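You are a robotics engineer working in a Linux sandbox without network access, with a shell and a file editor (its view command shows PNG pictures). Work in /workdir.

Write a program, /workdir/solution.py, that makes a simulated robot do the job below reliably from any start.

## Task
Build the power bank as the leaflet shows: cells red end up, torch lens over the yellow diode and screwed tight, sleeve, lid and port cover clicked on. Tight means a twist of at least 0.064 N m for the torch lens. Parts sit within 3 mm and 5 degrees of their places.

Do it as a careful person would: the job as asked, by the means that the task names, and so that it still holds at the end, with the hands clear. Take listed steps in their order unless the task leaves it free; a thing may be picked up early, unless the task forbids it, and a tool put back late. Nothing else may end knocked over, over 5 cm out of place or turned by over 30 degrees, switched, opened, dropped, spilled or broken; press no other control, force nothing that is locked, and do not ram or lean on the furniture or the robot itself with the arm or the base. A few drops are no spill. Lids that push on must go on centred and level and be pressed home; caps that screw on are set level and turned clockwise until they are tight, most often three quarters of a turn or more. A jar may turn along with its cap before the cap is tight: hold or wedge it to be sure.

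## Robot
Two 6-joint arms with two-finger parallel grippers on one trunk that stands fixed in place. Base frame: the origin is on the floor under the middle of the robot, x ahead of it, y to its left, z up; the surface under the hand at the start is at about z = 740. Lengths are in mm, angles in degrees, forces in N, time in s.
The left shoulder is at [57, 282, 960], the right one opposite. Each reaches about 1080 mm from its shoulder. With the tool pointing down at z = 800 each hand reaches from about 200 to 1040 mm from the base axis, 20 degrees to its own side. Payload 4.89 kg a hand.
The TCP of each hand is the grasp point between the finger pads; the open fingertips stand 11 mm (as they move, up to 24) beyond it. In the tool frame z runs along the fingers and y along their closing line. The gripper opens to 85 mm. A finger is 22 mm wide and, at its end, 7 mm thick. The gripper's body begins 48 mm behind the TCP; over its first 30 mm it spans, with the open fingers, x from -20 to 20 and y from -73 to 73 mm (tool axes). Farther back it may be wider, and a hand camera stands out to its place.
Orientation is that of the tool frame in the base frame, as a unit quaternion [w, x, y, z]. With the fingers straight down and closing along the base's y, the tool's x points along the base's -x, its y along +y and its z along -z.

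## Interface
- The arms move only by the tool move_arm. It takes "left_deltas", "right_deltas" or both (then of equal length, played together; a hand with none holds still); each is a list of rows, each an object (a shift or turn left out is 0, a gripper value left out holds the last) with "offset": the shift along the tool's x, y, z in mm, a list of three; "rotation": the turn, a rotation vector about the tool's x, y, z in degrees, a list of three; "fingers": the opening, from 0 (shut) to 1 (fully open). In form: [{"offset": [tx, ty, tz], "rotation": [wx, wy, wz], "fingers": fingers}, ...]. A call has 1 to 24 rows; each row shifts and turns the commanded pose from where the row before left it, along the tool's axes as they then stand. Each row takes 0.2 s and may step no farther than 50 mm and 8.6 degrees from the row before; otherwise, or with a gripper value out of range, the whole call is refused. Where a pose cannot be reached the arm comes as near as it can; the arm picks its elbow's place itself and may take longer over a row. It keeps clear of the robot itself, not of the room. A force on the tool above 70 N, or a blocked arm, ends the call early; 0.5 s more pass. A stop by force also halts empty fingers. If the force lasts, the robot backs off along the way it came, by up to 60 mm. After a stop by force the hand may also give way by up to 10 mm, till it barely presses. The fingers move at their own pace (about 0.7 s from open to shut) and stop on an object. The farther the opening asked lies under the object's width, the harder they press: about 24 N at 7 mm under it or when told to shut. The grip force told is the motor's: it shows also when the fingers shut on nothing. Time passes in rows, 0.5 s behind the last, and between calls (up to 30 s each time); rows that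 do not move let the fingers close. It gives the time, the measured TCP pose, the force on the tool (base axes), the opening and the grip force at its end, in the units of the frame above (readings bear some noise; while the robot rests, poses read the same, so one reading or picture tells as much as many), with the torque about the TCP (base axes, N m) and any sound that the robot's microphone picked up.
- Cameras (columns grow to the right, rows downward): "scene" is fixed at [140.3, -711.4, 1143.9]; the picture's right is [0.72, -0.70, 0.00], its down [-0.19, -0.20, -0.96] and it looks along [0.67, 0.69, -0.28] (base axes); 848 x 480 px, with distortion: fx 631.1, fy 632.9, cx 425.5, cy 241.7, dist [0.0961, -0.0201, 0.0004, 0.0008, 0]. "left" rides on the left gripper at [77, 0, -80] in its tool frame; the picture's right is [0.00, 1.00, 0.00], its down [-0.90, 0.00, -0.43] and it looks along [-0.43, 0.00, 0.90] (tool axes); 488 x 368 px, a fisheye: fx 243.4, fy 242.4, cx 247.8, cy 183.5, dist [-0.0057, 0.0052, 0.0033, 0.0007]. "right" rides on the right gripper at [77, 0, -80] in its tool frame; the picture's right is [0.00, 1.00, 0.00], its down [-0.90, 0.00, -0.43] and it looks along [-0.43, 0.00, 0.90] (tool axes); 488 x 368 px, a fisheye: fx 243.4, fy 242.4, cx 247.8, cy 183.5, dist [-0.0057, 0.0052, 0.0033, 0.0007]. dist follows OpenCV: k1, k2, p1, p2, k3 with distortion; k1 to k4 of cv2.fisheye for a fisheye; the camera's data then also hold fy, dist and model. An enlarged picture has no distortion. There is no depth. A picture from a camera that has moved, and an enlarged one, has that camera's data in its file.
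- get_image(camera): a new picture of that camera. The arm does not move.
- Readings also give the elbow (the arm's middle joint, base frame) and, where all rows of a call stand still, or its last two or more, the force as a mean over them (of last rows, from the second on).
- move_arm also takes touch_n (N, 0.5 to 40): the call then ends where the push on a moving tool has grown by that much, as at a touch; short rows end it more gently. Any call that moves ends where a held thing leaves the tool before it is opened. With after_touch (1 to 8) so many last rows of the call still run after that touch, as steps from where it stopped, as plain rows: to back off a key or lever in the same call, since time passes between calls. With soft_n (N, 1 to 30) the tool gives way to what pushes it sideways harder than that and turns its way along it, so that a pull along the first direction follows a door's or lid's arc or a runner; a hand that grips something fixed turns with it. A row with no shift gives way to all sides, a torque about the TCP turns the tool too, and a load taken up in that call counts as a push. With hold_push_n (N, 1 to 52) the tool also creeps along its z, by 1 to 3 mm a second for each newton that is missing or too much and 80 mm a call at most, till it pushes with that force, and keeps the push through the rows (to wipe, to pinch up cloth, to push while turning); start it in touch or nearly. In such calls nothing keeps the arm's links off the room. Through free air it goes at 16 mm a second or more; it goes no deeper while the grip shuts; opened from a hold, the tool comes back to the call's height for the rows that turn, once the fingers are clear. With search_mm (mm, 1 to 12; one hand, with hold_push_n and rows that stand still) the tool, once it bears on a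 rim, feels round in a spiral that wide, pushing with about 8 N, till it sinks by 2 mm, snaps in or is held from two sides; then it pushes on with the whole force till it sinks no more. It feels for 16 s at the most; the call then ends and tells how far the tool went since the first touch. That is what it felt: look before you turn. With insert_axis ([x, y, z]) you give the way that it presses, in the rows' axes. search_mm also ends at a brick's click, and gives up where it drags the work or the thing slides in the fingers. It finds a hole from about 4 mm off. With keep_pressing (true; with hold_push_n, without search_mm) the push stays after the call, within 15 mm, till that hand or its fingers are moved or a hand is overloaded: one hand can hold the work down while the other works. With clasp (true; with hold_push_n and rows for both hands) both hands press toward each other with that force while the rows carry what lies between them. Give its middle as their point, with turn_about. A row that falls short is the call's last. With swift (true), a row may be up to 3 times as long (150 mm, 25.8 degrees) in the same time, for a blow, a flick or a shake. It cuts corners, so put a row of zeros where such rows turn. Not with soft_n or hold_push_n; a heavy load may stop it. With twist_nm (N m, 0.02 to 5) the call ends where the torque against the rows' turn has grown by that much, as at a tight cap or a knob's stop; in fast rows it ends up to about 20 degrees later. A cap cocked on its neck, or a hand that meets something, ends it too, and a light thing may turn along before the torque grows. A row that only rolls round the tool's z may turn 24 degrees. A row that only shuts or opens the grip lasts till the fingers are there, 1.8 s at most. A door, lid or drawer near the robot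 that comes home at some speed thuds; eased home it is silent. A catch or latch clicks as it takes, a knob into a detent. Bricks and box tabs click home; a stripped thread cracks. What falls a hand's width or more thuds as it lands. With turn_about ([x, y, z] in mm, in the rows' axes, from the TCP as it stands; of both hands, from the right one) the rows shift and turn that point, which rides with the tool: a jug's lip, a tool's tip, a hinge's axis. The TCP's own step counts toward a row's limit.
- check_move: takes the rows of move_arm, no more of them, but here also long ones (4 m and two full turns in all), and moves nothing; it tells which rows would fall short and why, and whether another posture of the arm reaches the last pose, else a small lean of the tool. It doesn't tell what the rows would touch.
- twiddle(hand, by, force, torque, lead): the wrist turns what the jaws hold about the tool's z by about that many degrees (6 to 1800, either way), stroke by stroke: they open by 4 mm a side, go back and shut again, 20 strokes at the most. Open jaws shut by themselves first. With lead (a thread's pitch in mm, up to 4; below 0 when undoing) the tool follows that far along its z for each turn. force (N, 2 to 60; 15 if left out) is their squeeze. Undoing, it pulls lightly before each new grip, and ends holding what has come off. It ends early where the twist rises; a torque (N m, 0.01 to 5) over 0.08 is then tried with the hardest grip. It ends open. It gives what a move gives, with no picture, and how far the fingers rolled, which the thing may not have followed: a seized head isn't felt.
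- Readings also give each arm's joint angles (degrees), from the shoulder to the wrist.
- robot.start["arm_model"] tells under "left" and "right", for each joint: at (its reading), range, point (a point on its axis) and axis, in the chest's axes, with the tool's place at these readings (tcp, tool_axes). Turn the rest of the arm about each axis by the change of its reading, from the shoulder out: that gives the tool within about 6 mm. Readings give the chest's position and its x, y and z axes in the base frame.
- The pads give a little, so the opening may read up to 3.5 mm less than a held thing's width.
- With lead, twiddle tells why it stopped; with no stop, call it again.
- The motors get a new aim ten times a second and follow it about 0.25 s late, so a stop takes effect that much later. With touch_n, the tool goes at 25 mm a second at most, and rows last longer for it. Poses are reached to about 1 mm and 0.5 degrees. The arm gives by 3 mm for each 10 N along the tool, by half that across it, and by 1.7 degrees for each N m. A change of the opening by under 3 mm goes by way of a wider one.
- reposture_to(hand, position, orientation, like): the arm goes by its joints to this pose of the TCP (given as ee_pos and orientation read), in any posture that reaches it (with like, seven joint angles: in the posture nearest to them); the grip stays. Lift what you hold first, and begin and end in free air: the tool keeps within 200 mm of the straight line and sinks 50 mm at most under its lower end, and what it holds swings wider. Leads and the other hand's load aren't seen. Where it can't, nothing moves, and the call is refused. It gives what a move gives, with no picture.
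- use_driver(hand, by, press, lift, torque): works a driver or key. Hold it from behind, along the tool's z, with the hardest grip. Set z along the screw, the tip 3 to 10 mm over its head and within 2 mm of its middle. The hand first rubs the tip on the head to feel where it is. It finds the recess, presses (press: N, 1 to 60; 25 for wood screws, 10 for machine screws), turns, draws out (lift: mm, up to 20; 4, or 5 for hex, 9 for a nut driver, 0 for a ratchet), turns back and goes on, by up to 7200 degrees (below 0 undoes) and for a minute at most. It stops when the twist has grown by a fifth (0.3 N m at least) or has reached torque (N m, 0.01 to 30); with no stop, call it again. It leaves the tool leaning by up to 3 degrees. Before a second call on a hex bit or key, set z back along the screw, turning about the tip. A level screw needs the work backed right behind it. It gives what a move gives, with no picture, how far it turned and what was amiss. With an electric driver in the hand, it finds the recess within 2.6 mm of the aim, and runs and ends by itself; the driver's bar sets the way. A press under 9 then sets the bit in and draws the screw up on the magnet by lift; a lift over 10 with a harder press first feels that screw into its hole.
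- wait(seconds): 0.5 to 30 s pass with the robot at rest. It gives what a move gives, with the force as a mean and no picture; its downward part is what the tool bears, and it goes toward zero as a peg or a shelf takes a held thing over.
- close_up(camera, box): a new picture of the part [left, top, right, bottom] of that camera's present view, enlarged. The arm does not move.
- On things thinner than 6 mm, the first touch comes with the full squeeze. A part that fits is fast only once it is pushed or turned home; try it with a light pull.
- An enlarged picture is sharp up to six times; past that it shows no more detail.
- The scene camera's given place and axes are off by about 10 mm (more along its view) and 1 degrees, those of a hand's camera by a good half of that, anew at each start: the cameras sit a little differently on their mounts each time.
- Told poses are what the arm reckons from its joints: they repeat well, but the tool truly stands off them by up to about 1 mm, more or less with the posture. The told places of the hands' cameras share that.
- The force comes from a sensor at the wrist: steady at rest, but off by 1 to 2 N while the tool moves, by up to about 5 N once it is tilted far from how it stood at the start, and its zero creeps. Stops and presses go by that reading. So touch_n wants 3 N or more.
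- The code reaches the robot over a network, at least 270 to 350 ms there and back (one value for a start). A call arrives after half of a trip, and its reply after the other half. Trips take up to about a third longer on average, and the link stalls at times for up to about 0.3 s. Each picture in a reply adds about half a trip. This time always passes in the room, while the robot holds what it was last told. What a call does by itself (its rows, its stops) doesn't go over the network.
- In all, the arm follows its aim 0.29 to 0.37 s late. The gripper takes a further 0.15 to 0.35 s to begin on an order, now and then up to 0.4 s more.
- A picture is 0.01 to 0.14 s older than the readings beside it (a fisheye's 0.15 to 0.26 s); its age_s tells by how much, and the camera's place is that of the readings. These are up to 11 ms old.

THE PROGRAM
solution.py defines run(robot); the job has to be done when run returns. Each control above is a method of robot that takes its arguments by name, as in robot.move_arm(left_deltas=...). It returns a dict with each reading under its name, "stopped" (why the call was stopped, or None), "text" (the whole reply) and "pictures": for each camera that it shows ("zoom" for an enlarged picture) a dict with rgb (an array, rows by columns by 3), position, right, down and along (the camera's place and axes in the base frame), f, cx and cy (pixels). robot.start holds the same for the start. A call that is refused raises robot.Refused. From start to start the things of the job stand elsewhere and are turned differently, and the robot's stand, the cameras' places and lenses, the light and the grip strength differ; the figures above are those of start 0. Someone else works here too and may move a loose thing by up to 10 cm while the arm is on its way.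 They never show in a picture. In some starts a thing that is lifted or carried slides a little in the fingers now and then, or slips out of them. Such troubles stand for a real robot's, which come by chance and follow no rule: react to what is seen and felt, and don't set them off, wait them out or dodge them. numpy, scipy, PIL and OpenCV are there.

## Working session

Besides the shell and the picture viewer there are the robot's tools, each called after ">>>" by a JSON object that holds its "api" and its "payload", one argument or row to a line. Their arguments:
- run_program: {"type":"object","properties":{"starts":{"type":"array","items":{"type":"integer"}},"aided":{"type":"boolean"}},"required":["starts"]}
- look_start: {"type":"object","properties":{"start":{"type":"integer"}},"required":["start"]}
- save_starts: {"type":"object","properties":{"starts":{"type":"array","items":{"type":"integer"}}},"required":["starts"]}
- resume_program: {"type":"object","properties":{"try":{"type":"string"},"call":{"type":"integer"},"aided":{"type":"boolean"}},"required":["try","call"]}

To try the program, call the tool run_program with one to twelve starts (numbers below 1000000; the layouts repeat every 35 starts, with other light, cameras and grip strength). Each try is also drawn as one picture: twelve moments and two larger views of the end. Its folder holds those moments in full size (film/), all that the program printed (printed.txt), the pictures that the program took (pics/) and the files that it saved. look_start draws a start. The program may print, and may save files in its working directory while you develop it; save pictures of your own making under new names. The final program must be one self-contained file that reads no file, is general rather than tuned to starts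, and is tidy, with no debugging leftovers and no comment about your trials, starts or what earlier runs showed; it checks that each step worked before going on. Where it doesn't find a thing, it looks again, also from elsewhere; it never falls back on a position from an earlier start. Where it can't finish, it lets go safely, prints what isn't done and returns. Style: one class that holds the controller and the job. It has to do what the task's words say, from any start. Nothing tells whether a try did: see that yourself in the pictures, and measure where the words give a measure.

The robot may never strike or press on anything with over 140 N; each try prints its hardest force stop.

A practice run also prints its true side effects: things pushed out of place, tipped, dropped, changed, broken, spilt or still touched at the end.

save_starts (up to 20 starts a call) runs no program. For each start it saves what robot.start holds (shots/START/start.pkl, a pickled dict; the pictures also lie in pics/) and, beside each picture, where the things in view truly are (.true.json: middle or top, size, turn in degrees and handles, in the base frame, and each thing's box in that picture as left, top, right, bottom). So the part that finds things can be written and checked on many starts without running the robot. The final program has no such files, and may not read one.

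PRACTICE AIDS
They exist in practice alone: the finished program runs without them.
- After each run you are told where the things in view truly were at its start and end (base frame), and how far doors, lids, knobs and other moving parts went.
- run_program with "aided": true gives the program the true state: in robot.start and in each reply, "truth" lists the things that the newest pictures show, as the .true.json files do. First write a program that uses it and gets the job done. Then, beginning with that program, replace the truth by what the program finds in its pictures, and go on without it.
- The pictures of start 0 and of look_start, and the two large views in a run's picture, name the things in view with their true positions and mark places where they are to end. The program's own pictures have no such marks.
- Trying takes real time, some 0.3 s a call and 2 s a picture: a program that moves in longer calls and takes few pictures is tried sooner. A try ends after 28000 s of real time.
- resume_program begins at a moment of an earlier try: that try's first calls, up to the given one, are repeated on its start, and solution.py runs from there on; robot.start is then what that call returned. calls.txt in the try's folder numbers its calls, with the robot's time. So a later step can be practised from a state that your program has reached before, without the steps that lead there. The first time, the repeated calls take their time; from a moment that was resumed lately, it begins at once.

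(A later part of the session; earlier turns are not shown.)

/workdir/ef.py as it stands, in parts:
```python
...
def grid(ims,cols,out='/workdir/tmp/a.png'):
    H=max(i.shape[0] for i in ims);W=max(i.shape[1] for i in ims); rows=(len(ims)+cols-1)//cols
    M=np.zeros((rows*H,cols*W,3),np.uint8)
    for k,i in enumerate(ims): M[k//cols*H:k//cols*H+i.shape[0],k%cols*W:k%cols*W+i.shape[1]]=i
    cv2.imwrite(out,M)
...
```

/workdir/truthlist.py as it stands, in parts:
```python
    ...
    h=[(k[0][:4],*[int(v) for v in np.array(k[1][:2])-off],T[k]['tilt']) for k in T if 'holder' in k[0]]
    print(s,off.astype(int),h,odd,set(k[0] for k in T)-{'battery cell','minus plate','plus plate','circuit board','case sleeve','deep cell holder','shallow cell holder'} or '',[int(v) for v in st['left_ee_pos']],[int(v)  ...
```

View /workdir/tmp/a.png

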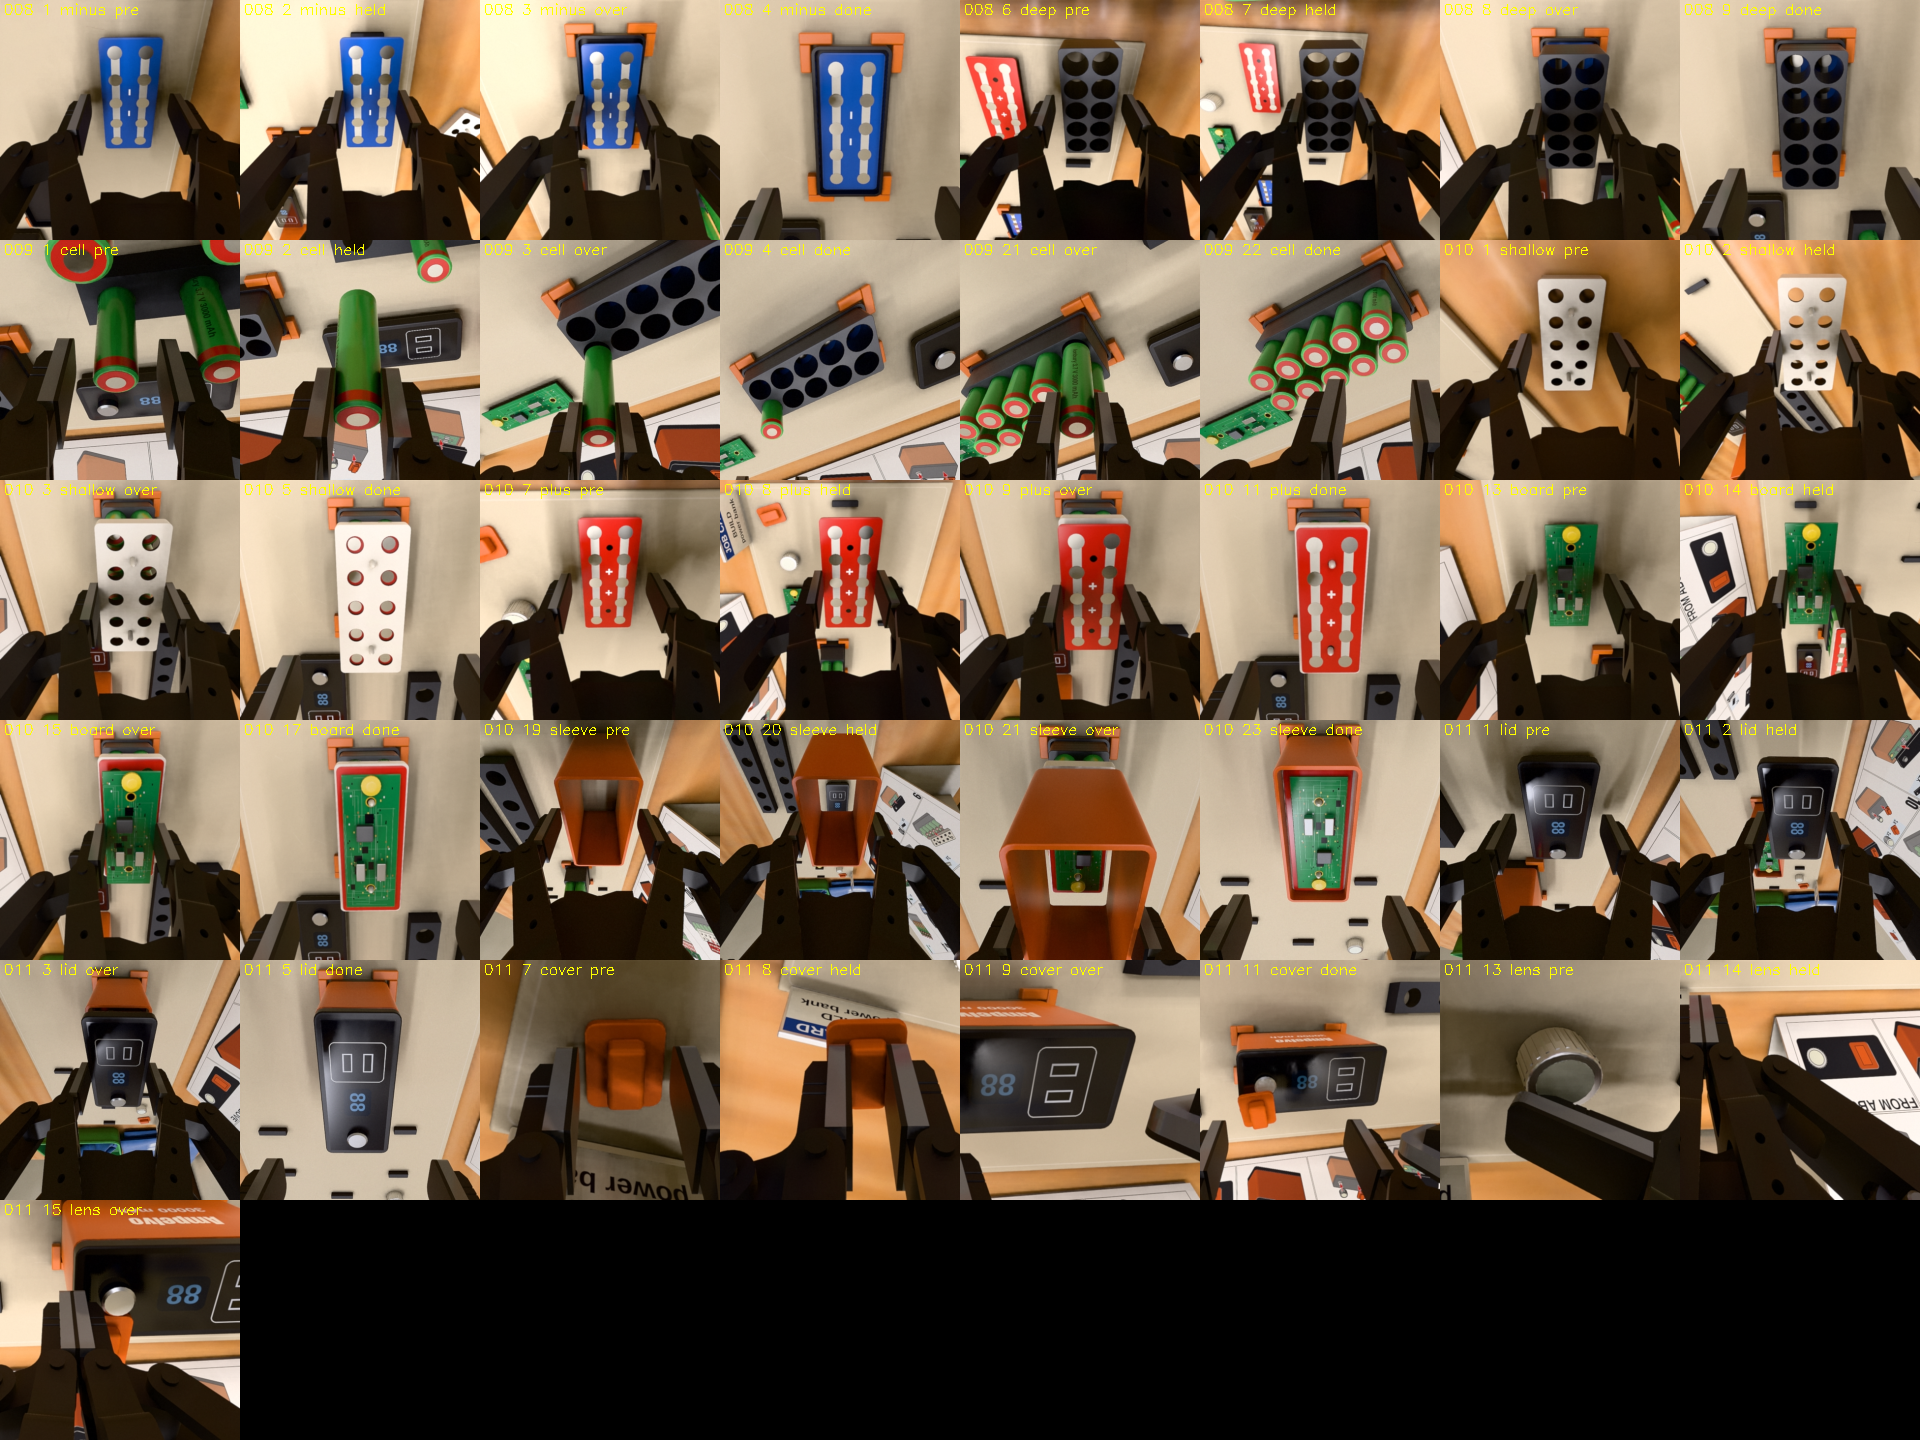

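View /workdir/tmp/b.png

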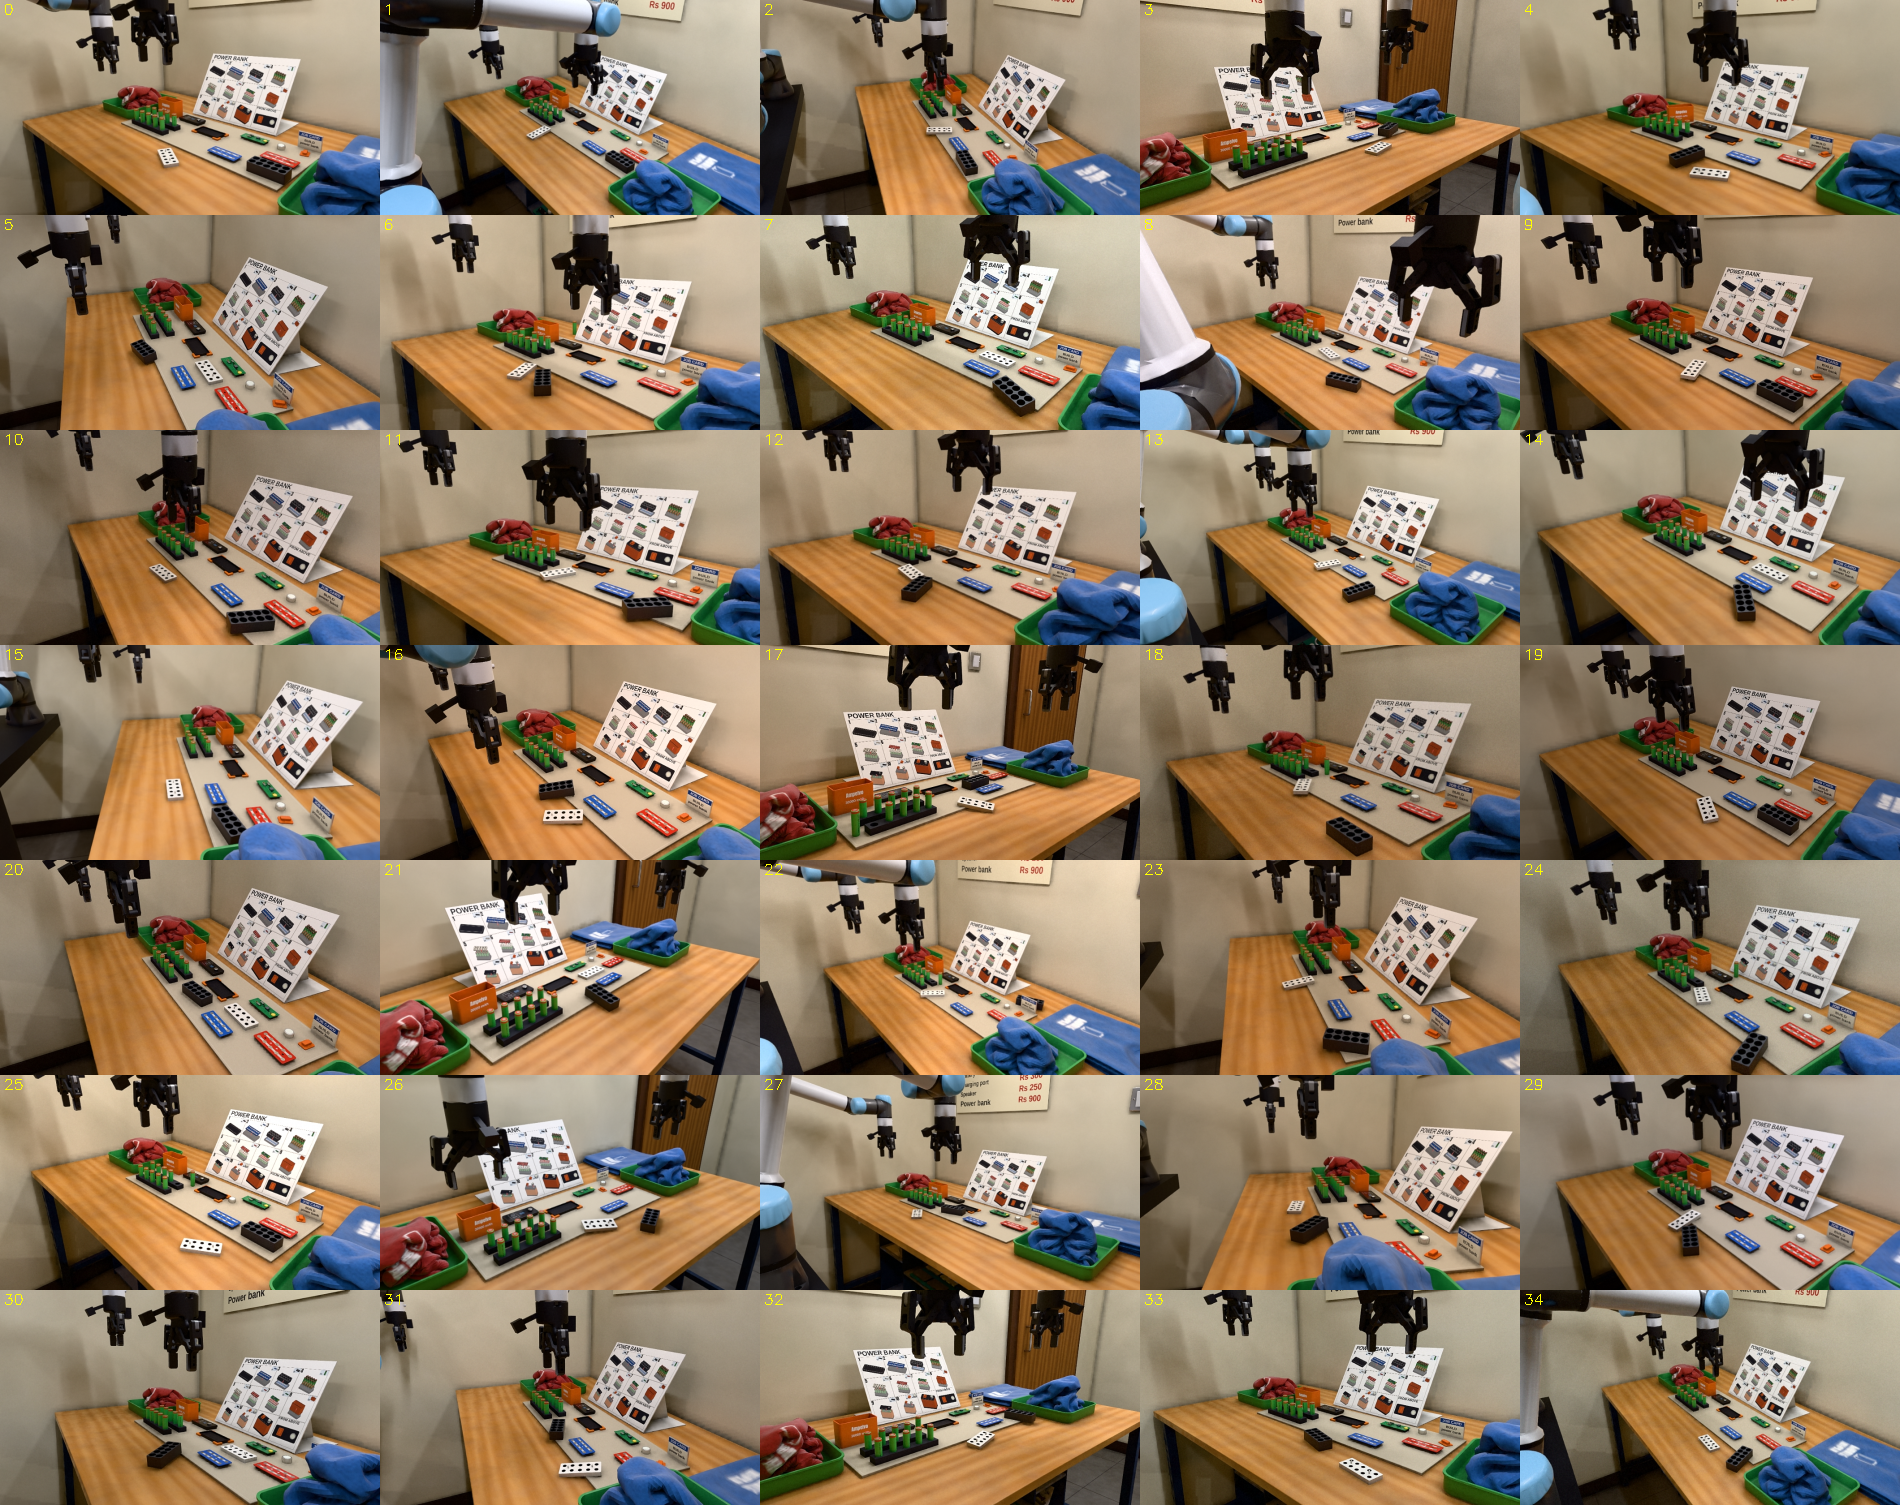

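```bash
cd /workdir; python - <<'E'
import pickle,numpy as np
for s in (0,7):
    st=pickle.load(open(f'shots/{s}/start.pkl','rb'))
    print([k for k in st])
    print(st['arm_model'])
    print({k:v for k,v in st['pictures']['left'].items() if k!='rgb'})
for s in range(0,35,3):
    st=pickle.load(open(f'shots/{s}/start.pkl','rb'))
    print([(round(p['f'],1),round(p['cx'],1),round(p['cy'],1),p['rgb'].shape) for p in (st['pictures']['left'],st['pictures']['right'])])
S=pickle.load(open('runs/010_start0/shots.pkl','rb'))
print({k:v for k,v in S[1].items() if k not in('rgb','truth')}); print(S[1]['truth'][0])
E
sed -n 18,60p m6.py
```

```text
['stopped', 'text', 'time', 'left_ee_pos', 'left_orientation', 'left_wrist_force', 'left_ft_torque', 'left_grip_width', 'left_grip_force', 'left_joint angles', 'left_elbow', 'right_ee_pos', 'right_orientation', 'right_wrist_force', 'right_ft_torque', 'right_grip_width', 'right_grip_force', 'right_joint angles', 'right_elbow', 'chest position', 'chest axes', 'pictures', 'arm_model']
{'left': {'at': [1.17, 16.59, 0.0, 94.55, 111.11, 89.95, 1.1], 'range': [[-170.0, 170.0], [-95.0, 112.0], [0.0, 0.0], [2.0, 164.0], [-66.0, 273.0], [-170.0, 170.0], [-175.0, 175.0]], 'point': [[60.0, 420.0, 0.0], [57.2, 282.0, 0.0], [57.2, 282.0, 0.0], [181.1, 410.5, 407.3], [546.7, 403.0, 266.0], [544.1, 276.1, 266.0], [644.0, 273.9, 165.9]], 'axis': [[0.0, 0.0, -1.0], [0.0204, 0.9998, 0.0], [0.0, 0.0, 0.0], [0.0204, 0.9998, 0.0], [-0.0204, -0.9998, 0.0], [0.9998, -0.0204, -0.0005], [0.0005, 0.0008, 1.0]], 'slides': [False, False, False, False, False, False, False], 'tcp': [644.0, 273.8, 23.9], 'tool_axes': [[-1.0, 0.0013, 0.0005], [0.0013, 1.0, -0.0008], [-0.0005, -0.0008, -1.0]]}, 'right': {'at': [13.16, 4.39, 0.0, 96.32, 100.78, 90.02, 13.18], 'range':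 [[-170.0, 170.0], [-95.0, 112.0], [0.0, 0.0], [2.0, 164.0], [-66.0, 273.0], [-170.0, 170.0], [-175.0, 175.0]], 'point': [[60.0, -420.0, 0.0], [28.6, -285.6, 0.0], [28.6, -285.6, 0.0], [90.1, -405.8, 423.8], [465.1, -318.1, 350.9], [436.2, -194.5, 350.9], [533.7, -171.7, 251.0]], 'axis': [[0.0, 0.0, 1.0], [-0.2276, 0.9738, 0.0], [0.0, 0.0, 0.0], [-0.2276, 0.9738, 0.0], [0.2276, -0.9738, 0.0], [-0.9738, -0.2276, -0.0012], [0.0013, 0.0, -1.0]], 'slides': [False, False, False, False, False, False, False], 'tcp': [533.9, -171.7, 109.0], 'tool_axes': [[-1.0, 0.0004, -0.0013], [0.0004, 1.0, 0.0], [0.0013, 0.0, -1.0]]}}
{'position': array([ 567.4,  273.7, 1064.1]), 'right': array([ 9.e-04,  1.e+00, -7.e-04]), 'down': array([ 9.027e-01, -4.000e-04,  4.303e-01]), 'along': array([ 0.4303, -0.0011, -0.9027]), 'f': 243.4, 'cx': 247.8, 'cy': 183.5, 'fy': 242.4, 'dist': array([-0.0057,  0.0052,  0.0033,  0.0007]), 'model': 'fisheye', 'age_s': 0.191}
['stopped', 'text', 'time', 'left_ee_pos', 'left_orientation', 'left_wrist_force', 'left_ft_torque', 'left_grip_width', 'left_grip_force', 'left_joint angles', 'left_elbow', 'right_ee_pos', 'right_orientation', 'right_wrist_force', 'right_ft_torque', 'right_grip_width', 'right_grip_force', 'right_joint angles', 'right_elbow', 'chest position', 'chest axes', 'pictures', 'arm_model']
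{'left': {'at': [-10.77, 9.15, 0.0, 102.59, 111.72, 89.99, -10.76], 'range': [[-170.0, 170.0], [-95.0, 112.0], [0.0, 0.0], [2.0, 164.0], [-66.0, 273.0], [-170.0, 170.0], [-175.0, 175.0]], 'point': [[60.0, 420.0, 0.0], [85.8, 284.4, 0.0], [85.8, 284.4, 0.0], [127.7, 425.8, 419.6], [485.4, 493.8, 274.4], [509.1, 369.1, 274.4], [607.4, 387.7, 174.4]], 'axis': [[0.0, 0.0, -1.0], [-0.1869, 0.9824, 0.0], [0.0, 0.0, 0.0], [-0.1869, 0.9824, 0.0], [0.1869, -0.9824, 0.0], [0.9824, 0.1869, -0.0002], [0.0002, 0.0002, 1.0]], 'slides': [False, False, False, False, False, False, False], 'tcp': [607.3, 387.7, 32.4], 'tool_axes': [[-1.0, -0.0003, 0.0002], [-0.0003, 1.0, -0.0002], [-0.0002, -0.0002, -1.0]]}, 'right': {'at': [7.91, 17.15, 0.0, 82.9, 100.05, 90.0, 7.87], 'range': [[-170.0, 170.0], [-95.0, 112.0], [0.0, 0.0], [2.0, 164.0], [-66.0, 273.0], [-170.0, 170.0], [-175.0, 175.0]], 'point': [[60.0, -420.0, 0.0], [41.0, -283.3, 0.0], [41.0, -283.3, 0.0], [183.1, -395.8, 406.1], [565.5, -342.7, 337.7], [548.0, -216.9, 337.7], [647.0, -203.2, 237.7]], 'axis': [[0.0, 0.0, 1.0], [-0.1376, 0.9905, 0.0], [0.0, 0.0, 0.0], [-0.1376, 0.9905, 0.0], [0.1376, -0.9905, 0.0], [-0.9905, -0.1376, 0.0], [0.0, 0.0, -1.0]], 'slides': [False, False, False, False, False, False, False], 'tcp': [647.0, -203.2, 95.7], 'tool_axes': [[-1.0, -0.0006, 0.0], [-0.0006, 1.0, 0.0], [0.0, 0.0, -1.0]]}}
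{'position': array([ 530.5,  387.7, 1072.5]), 'right': array([-1.e-04,  1.e+00,  3.e-04]), 'down': array([0.9031, 0.    , 0.4295]), 'along': array([ 4.295e-01,  3.000e-04, -9.031e-01]), 'f': 243.4, 'cx': 247.8, 'cy': 183.5, 'fy': 242.4, 'dist': array([-0.0057,  0.0052,  0.0033,  0.0007]), 'model': 'fisheye', 'age_s': 0.202}
[(243.4, 247.8, 183.5, (368, 488, 3)), (243.4, 247.8, 183.5, (368, 488, 3))]
[(243.4, 247.8, 183.5, (368, 488, 3)), (243.4, 247.8, 183.5, (368, 488, 3))]
[(243.4, 247.8, 183.5, (368, 488, 3)), (243.4, 247.8, 183.5, (368, 488, 3))]
[(243.4, 247.8, 183.5, (368, 488, 3)), (243.4, 247.8, 183.5, (368, 488, 3))]
[(243.4, 247.8, 183.5, (368, 488, 3)), (243.4, 247.8, 183.5, (368, 488, 3))]
[(243.4, 247.8, 183.5, (368, 488, 3)), (243.4, 247.8, 183.5, (368, 488, 3))]
[(243.4, 247.8, 183.5, (368, 488, 3)), (243.4, 247.8, 183.5, (368, 488, 3))]
[(243.4, 247.8, 183.5, (368, 488, 3)), (243.4, 247.8, 183.5, (368, 488, 3))]
[(243.4, 247.8, 183.5, (368, 488, 3)), (243.4, 247.8, 183.5, (368, 488, 3))]
[(243.4, 247.8, 183.5, (368, 488, 3)), (243.4, 247.8, 183.5, (368, 488, 3))]
[(243.4, 247.8, 183.5, (368, 488, 3)), (243.4, 247.8, 183.5, (368, 488, 3))]
[(243.4, 247.8, 183.5, (368, 488, 3)), (243.4, 247.8, 183.5, (368, 488, 3))]
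{'position': array([ 599.1, -145.4,  845.8]), 'right': array([-8.911e-01,  4.540e-01, -8.000e-04]), 'down': array([0.4092, 0.8039, 0.4315]), 'along': array([ 0.1964,  0.3842, -0.9021]), 'f': 301.0, 'cx': 244.5, 'cy': 133.0, 'age_s': 0.187, 'tag': 'shallow pre', 'hand': 'right', 'tool': array([[-4.55082677e-01, -8.90449188e-01,  0.00000000e+00,
         6.34200000e+02],
       [-8.90449188e-01,  4.55082677e-01,  0.00000000e+00,
        -7.67000000e+01],
       [-0.00000000e+00,  0.00000000e+00, -1.00000000e+00,
         7.64800000e+02],
       [ 0.00000000e+00,  0.00000000e+00,  0.00000000e+00,
         1.00000000e+00]]), 'w': 64.0}
{'name': 'minus plate', 'centre': [864.0, -45.0, 753.0], 'size': [107.0, 43.0, 2.0], 'yaw': -90.0, 'tilt': 0, 'foot_top_z': [752.0, 754.0]}
        m=st['arm_model'][h]; Rt=np.array(m['tool_axes']).T; c=st['pictures'][h]
        out+=[np.round(st[h+'_joint angles'][4:]).astype(int),(Rt.T@(c['position']-st[h+'_ee_pos'])).round(1),(Rt.T@c['along']).round(3)[0],c['f'],c['rgb'].shape[1]]
    if s<12 or s==31: print(s,*out)
```

```bash
mkdir -p /workdir/src; cd /workdir; cat > src/a_geometry.py <<'E'
"""Builds the power bank of the leaflet with two arms and their hand cameras.

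Lengths are in mm, angles in degrees and forces in N. Poses are 4 x 4 matrices. A part's own
frame lies in the middle of its underside, with x along its long side and z up.
"""
import itertools
from types import SimpleNamespace as Record

import cv2
import numpy as np
from scipy.optimize import least_squares
from scipy.spatial.transform import Rotation

inv = np.linalg.inv
norm = np.linalg.norm

UP = np.array([0.0, 0.0, 1.0])
FINGERS_DOWN = np.diag([-1.0, 1.0, -1.0, 1.0])


# Poses

def frame(position, axes):
    pose = np.eye(4)
    pose[:3, :3], pose[:3, 3] = axes, position
    return pose


def rigid(x=0.0, y=0.0, z=0.0, yaw=0.0, pitch=0.0):
    cy, sy = np.cos(np.radians(yaw)), np.sin(np.radians(yaw))
    cp, sp = np.cos(np.radians(pitch)), np.sin(np.radians(pitch))
    return np.array([[cy * cp, -sy, cy * sp, x], [sy * cp, cy, sy * sp, y],
                     [-sp, 0, cp, z], [0, 0, 0, 1]])


def nudge(change):
    """The pose of a shift and a rotation vector, given as six numbers."""
    return frame(change[:3], cv2.Rodrigues(np.radians(change[3:6]))[0])


def shifted(pose, shift):
    return frame(pose[:3, 3] + shift, pose[:3, :3])


def carried(pose, points):
    return np.asarray(points) @ pose[:3, :3].T + pose[:3, 3]


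def unit(vectors):
    return vectors / (norm(vectors, axis=-1, keepdims=True) + 1e-12)


def turn_between(first, second):
    """The rotation vector from one pose to another, in the first one's axes."""
    return Rotation.from_matrix(first[:3, :3].T @ second[:3, :3]).as_rotvec(degrees=True)


def heading(vector):
    return np.degrees(np.arctan2(vector[1], vector[0]))


def slant(first, second=UP):
    return np.degrees(np.arccos(np.clip(first @ second, -1, 1)))


def wrapped(angle):
    return (angle + 180) % 360 - 180


# Solids: rows of middle (3), axes (9), half sizes (3) and whether it is a cylinder (1)

def block(xs, ys, zs, cylinder=False):
    spans = np.array([xs, ys, zs], float)
    return np.r_[spans.mean(1), np.eye(3).ravel(), abs(spans[:, 1] - spans[:, 0]) / 2, cylinder][None]


def slab(length, width, low, high, x=0.0, y=0.0, cylinder=False):
    return block((x - length / 2, x + length / 2), (y - width / 2, y + width / 2), (low, high), cylinder)


def post(diameter, low, high, x=0.0, y=0.0):
    return slab(diameter, diameter, low, high, x, y, cylinder=True)


def walls(length, width, low, high, thickness):
    return np.vstack([slab(thickness, width, low, high, x=s * (length - thickness) / 2) for s in (-1, 1)]
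                     + [slab(length, thickness, low, high, y=s * (width - thickness) / 2) for s in (-1, 1)])


def posed(pose, solids):
    axes = solids[:, 3:12].reshape(-1, 3) @ pose[:3, :3].T
    return np.c_[carried(pose, solids[:, :3]), axes.reshape(-1, 9), solids[:, 12:]]


def extent(solids, directions):
    """How far each solid reaches from its middle along each of its directions."""
    spans = abs(directions @ solids[:, 3:12].reshape(-1, 3, 3).transpose(0, 2, 1)) * solids[:, None, 12:15]
    across = np.where(solids[:, 15:] > 0, np.hypot(spans[..., 0], spans[..., 1]), spans[..., 0] + spans[..., 1])
    return across + spans[..., 2]


def clearance(movers, obstacles, enough=30.0):
    """A lower bound of the distance between two sets of solids; below zero they overlap."""
    sizes = [extent(solids, np.eye(3)[None]) for solids in (movers, obstacles)]
    rough = abs(movers[:, None, :3] - obstacles[None, :, :3]) - sizes[0][:, None] - sizes[1][None]
    i, j = np.nonzero(rough.max(2) < enough)
    if not len(i):
        return enough
    first, second = movers[i], obstacles[j]
    a, b = first[:, 3:12].reshape(-1, 3, 3), second[:, 3:12].reshape(-1, 3, 3)
    crossed = unit(np.cross(a[:, :, None], b[:, None]).reshape(-1, 9, 3))
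    directions = np.concatenate([a, b, crossed], 1)
    apart = abs((directions * (first[:, None, :3] - second[:, None, :3])).sum(2))
    gaps = apart - extent(first, directions) - extent(second, directions)
    return min(enough, np.where(norm(directions, axis=2) > 0.5, gaps, -np.inf).max(1).min())


def hidden(points, eye, solids):
    """Which of the points the solids hide from the eye."""
    axes = solids[:, 3:12].reshape(-1, 3, 3)
    start = np.einsum("sij,sj->si", axes, eye - solids[:, :3]) / solids[:, 12:15]
    ray = np.einsum("sij,pj->psi", axes, points - eye) / solids[:, 12:15] + 1e-12
    low, high = (-np.sign(ray) - start) / ray, (np.sign(ray) - start) / ray
    enter, leave = np.maximum(low.max(2), 0), np.minimum(high.min(2), 0.995)
    nearest = -(ray[..., :2] * start[:, :2]).sum(2) / (ray[..., :2] ** 2).sum(2)
    off_axis = norm(start[:, :2] + np.clip(nearest, enter, leave)[..., None] * ray[..., :2], axis=2)
    return ((enter < leave) & ((solids[:, 15] == 0) | (off_axis < 1))).any(1)


E
cat > src/b_parts.py <<'E'
# Edges: rows of point (3), tangent (3), the colour that is stronger inside (3), the direction
# from which alone the edge shows (3), the radius of a curved silhouette (1) and its weight (1)

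BRIGHT = np.array([1, 1, 1]) / 3
RED = np.array([1.0, -1.0, 0.0])
GREEN = np.array([-1.0, 1.0, 0.0])
BLUE = np.array([-1.0, 0.0, 1.0])
WHITE = np.array([0.0, 0.0, 1.0])
WARM = np.array([1.0, 0.0, 0.0])
NEAR, FAR = 1, -1


def edges(points, tangents, colour, side=0, radius=0.0, weight=1.0):
    tangents = np.broadcast_to(unit(np.asarray(tangents, float)), points.shape)
    column = np.ones((len(points), 1))
    return np.c_[points, tangents, column * colour, side * np.cross(tangents, UP), column * radius, column * weight]


def line(start, end, colour, spacing=4.0, **style):
    way = np.subtract(end, start)
    count = max(2, round(norm(way) / spacing))
    return edges(start + (np.arange(count)[:, None] + 0.5) / count * way, way, colour, **style)


def ring(radius, z, colour, x=0.0, y=0.0, count=12, **style):
    angles = (np.arange(count) + 0.5) * 2 * np.pi / count
    cos, sin = np.cos(angles), np.sin(angles)
    return edges(np.c_[x + radius * cos, y + radius * sin, z + 0 * cos], np.c_[-sin, cos, 0 * cos], colour, **style)


def border(length, width, z, colour, corner=4.0, x=0.0, y=0.0, **style):
    a, b = length / 2, width / 2
    sides = [((corner - a, -b), (a - corner, -b)), ((a, corner - b), (a, b - corner)),
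             ((a - corner, b), (corner - a, b)), ((-a, b - corner), (-a, corner - b))]
    return np.vstack([line((x + p[0], y + p[1], z), (x + q[0], y + q[1], z), colour, **style) for p, q in sides])


def outline(length, width, low, high, colour, **style):
    return np.vstack([border(length, width, high, colour, side=FAR, **style),
                      border(length, width, low, colour, side=NEAR, **style)])


def printed_frame(length, width, z, **style):
    return np.vstack([border(length + s, width + s, z, s * BRIGHT, **style) for s in (-1, 1)])


BORES = [(21.4 * i, 10.7 * j) for i in range(-2, 3) for j in (-1, 1)]
PEGS = (-32.1, 32.1)
NECK, PORTS = 38.0, -26.4


def plate_edges(colour):
    pads = np.vstack([ring(5.05, 2.2, -colour, x, y) for x, y in BORES])
    return np.vstack([outline(107, 42.8, 0, 2, colour), pads[abs(pads[:, 3]) > 0.6]])


def jig_edges():
    blocks = outline(130, 66, 0, 6, RED, corner=2, spacing=2)
    tray = border(116, 52, 10, -BRIGHT, side=FAR)
    return np.vstack([blocks[(abs(blocks[:, 0]) > 42) & (abs(blocks[:, 1]) > 14)],
                      tray[(abs(tray[:, 0]) < 34) | (abs(tray[:, 1]) < 8)]])


def cell_edges():
    sides = [line((0, 0, a), (0, 0, b), GREEN, radius=9, weight=0) for a, b in ((2, 54), (54, 2))]
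    return np.vstack([ring(7.7, 65, RED, count=20), ring(4, 65, -RED), *sides,
                      ring(9, 0, GREEN, count=24, side=NEAR, weight=0)])


KINDS = {kind.name: kind for kind in (
    Record(name="jig", height=6, period=180, edges=jig_edges(),
           solids=np.vstack([slab(130, 66, 0, 5), walls(116, 52, 0, 10, 2)])),
    Record(name="minus plate", height=2, period=180, edges=plate_edges(BLUE), solids=slab(107, 42.8, 0, 2)),
    Record(name="deep holder", height=30, period=180, solids=slab(110, 46, 0, 30),
           edges=np.vstack([ring(9.6, 30, -BRIGHT, x, y) for x, y in BORES]
                           + [border(110, 46, 30, -BRIGHT, side=FAR)])),
    Record(name="cell", height=65, period=0, edges=cell_edges(), solids=post(18, 0, 65)),
    Record(name="shallow holder", height=11.5, period=180,
           solids=np.vstack([slab(110, 46, 0, 11.5)] + [post(4, 11.5, 19.5, x) for x in PEGS]),
           edges=np.vstack([ring(5.2, 11.5, -WHITE, x, y, 8) for x, y in BORES] + [border(110, 46, 11.5, WHITE)])),
    Record(name="plus plate", height=2, period=180, edges=plate_edges(RED), solids=slab(107, 42.8, 0, 2)),
    Record(name="circuit board", height=1.6, period=360, solids=slab(98, 36, 0, 1.6),
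           edges=np.vstack([outline(98, 36, 0, 1.6, GREEN, corner=2), ring(5.8, 4.5, WARM, 42.4, count=24, side=FAR),
                            ring(5.8, 1.6, WARM, 42.4, count=24, side=NEAR)])),
    Record(name="sleeve", height=74, period=180, solids=walls(116, 52, 0, 74, 2),
           edges=np.vstack([outline(116, 52, 0, 74, RED, corner=6), border(112, 48, 74, -WARM, corner=5)])),
    Record(name="lid", height=14, period=360, solids=np.vstack([slab(116, 52, 0, 14), post(16, 14, 20, NECK)]),
           edges=np.vstack([border(116, 52, 14, -BRIGHT, corner=6, side=FAR), ring(7.4, 20, BRIGHT, NECK, count=20),
                            printed_frame(28, 35.5, 14, x=PORTS)]
                           + [printed_frame(12.3, 5.4, 14, x=PORTS, y=y, corner=1.5) for y in (-6.6, 6.6)])),
    Record(name="torch lens", height=14, period=0, solids=post(25, 0, 14),
           edges=np.vstack([ring(9.4, 14, GREEN, count=24), ring(12.5, 13, BLUE, count=24)])),
    Record(name="port cover", height=3, period=180, solids=np.vstack([slab(26, 34, 0, 3), slab(12, 24, 3, 11)]),
           edges=np.vstack([outline(26, 34, 0, 3, RED, spacing=2), border(12, 24, 11, RED, 2, side=FAR, spacing=2)])),
)}


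E
python - <<'E'
import pickle,cv2,numpy as np,sys
sys.path.insert(0,'/workdir')
from ef import grid
S=pickle.load(open('/workdir/runs/005_start0/shots.pkl','rb')); S2=pickle.load(open('/workdir/runs/012_start0/shots.pkl','rb')); S3=pickle.load(open('/workdir/runs/020_start0/shots.pkl','rb')); S4=pickle.load(open('/workdir/runs/009_start0/shots.pkl','rb'))
ims=[z['rgb'][...,::-1] for z in (S[18],S2[7],S2[8],S2[9],S3[0],S3[3],S2[5],S2[3],S4[2],S[25],S[22],S[31])]
grid(ims,4)
E
```

```text
(no output)
```

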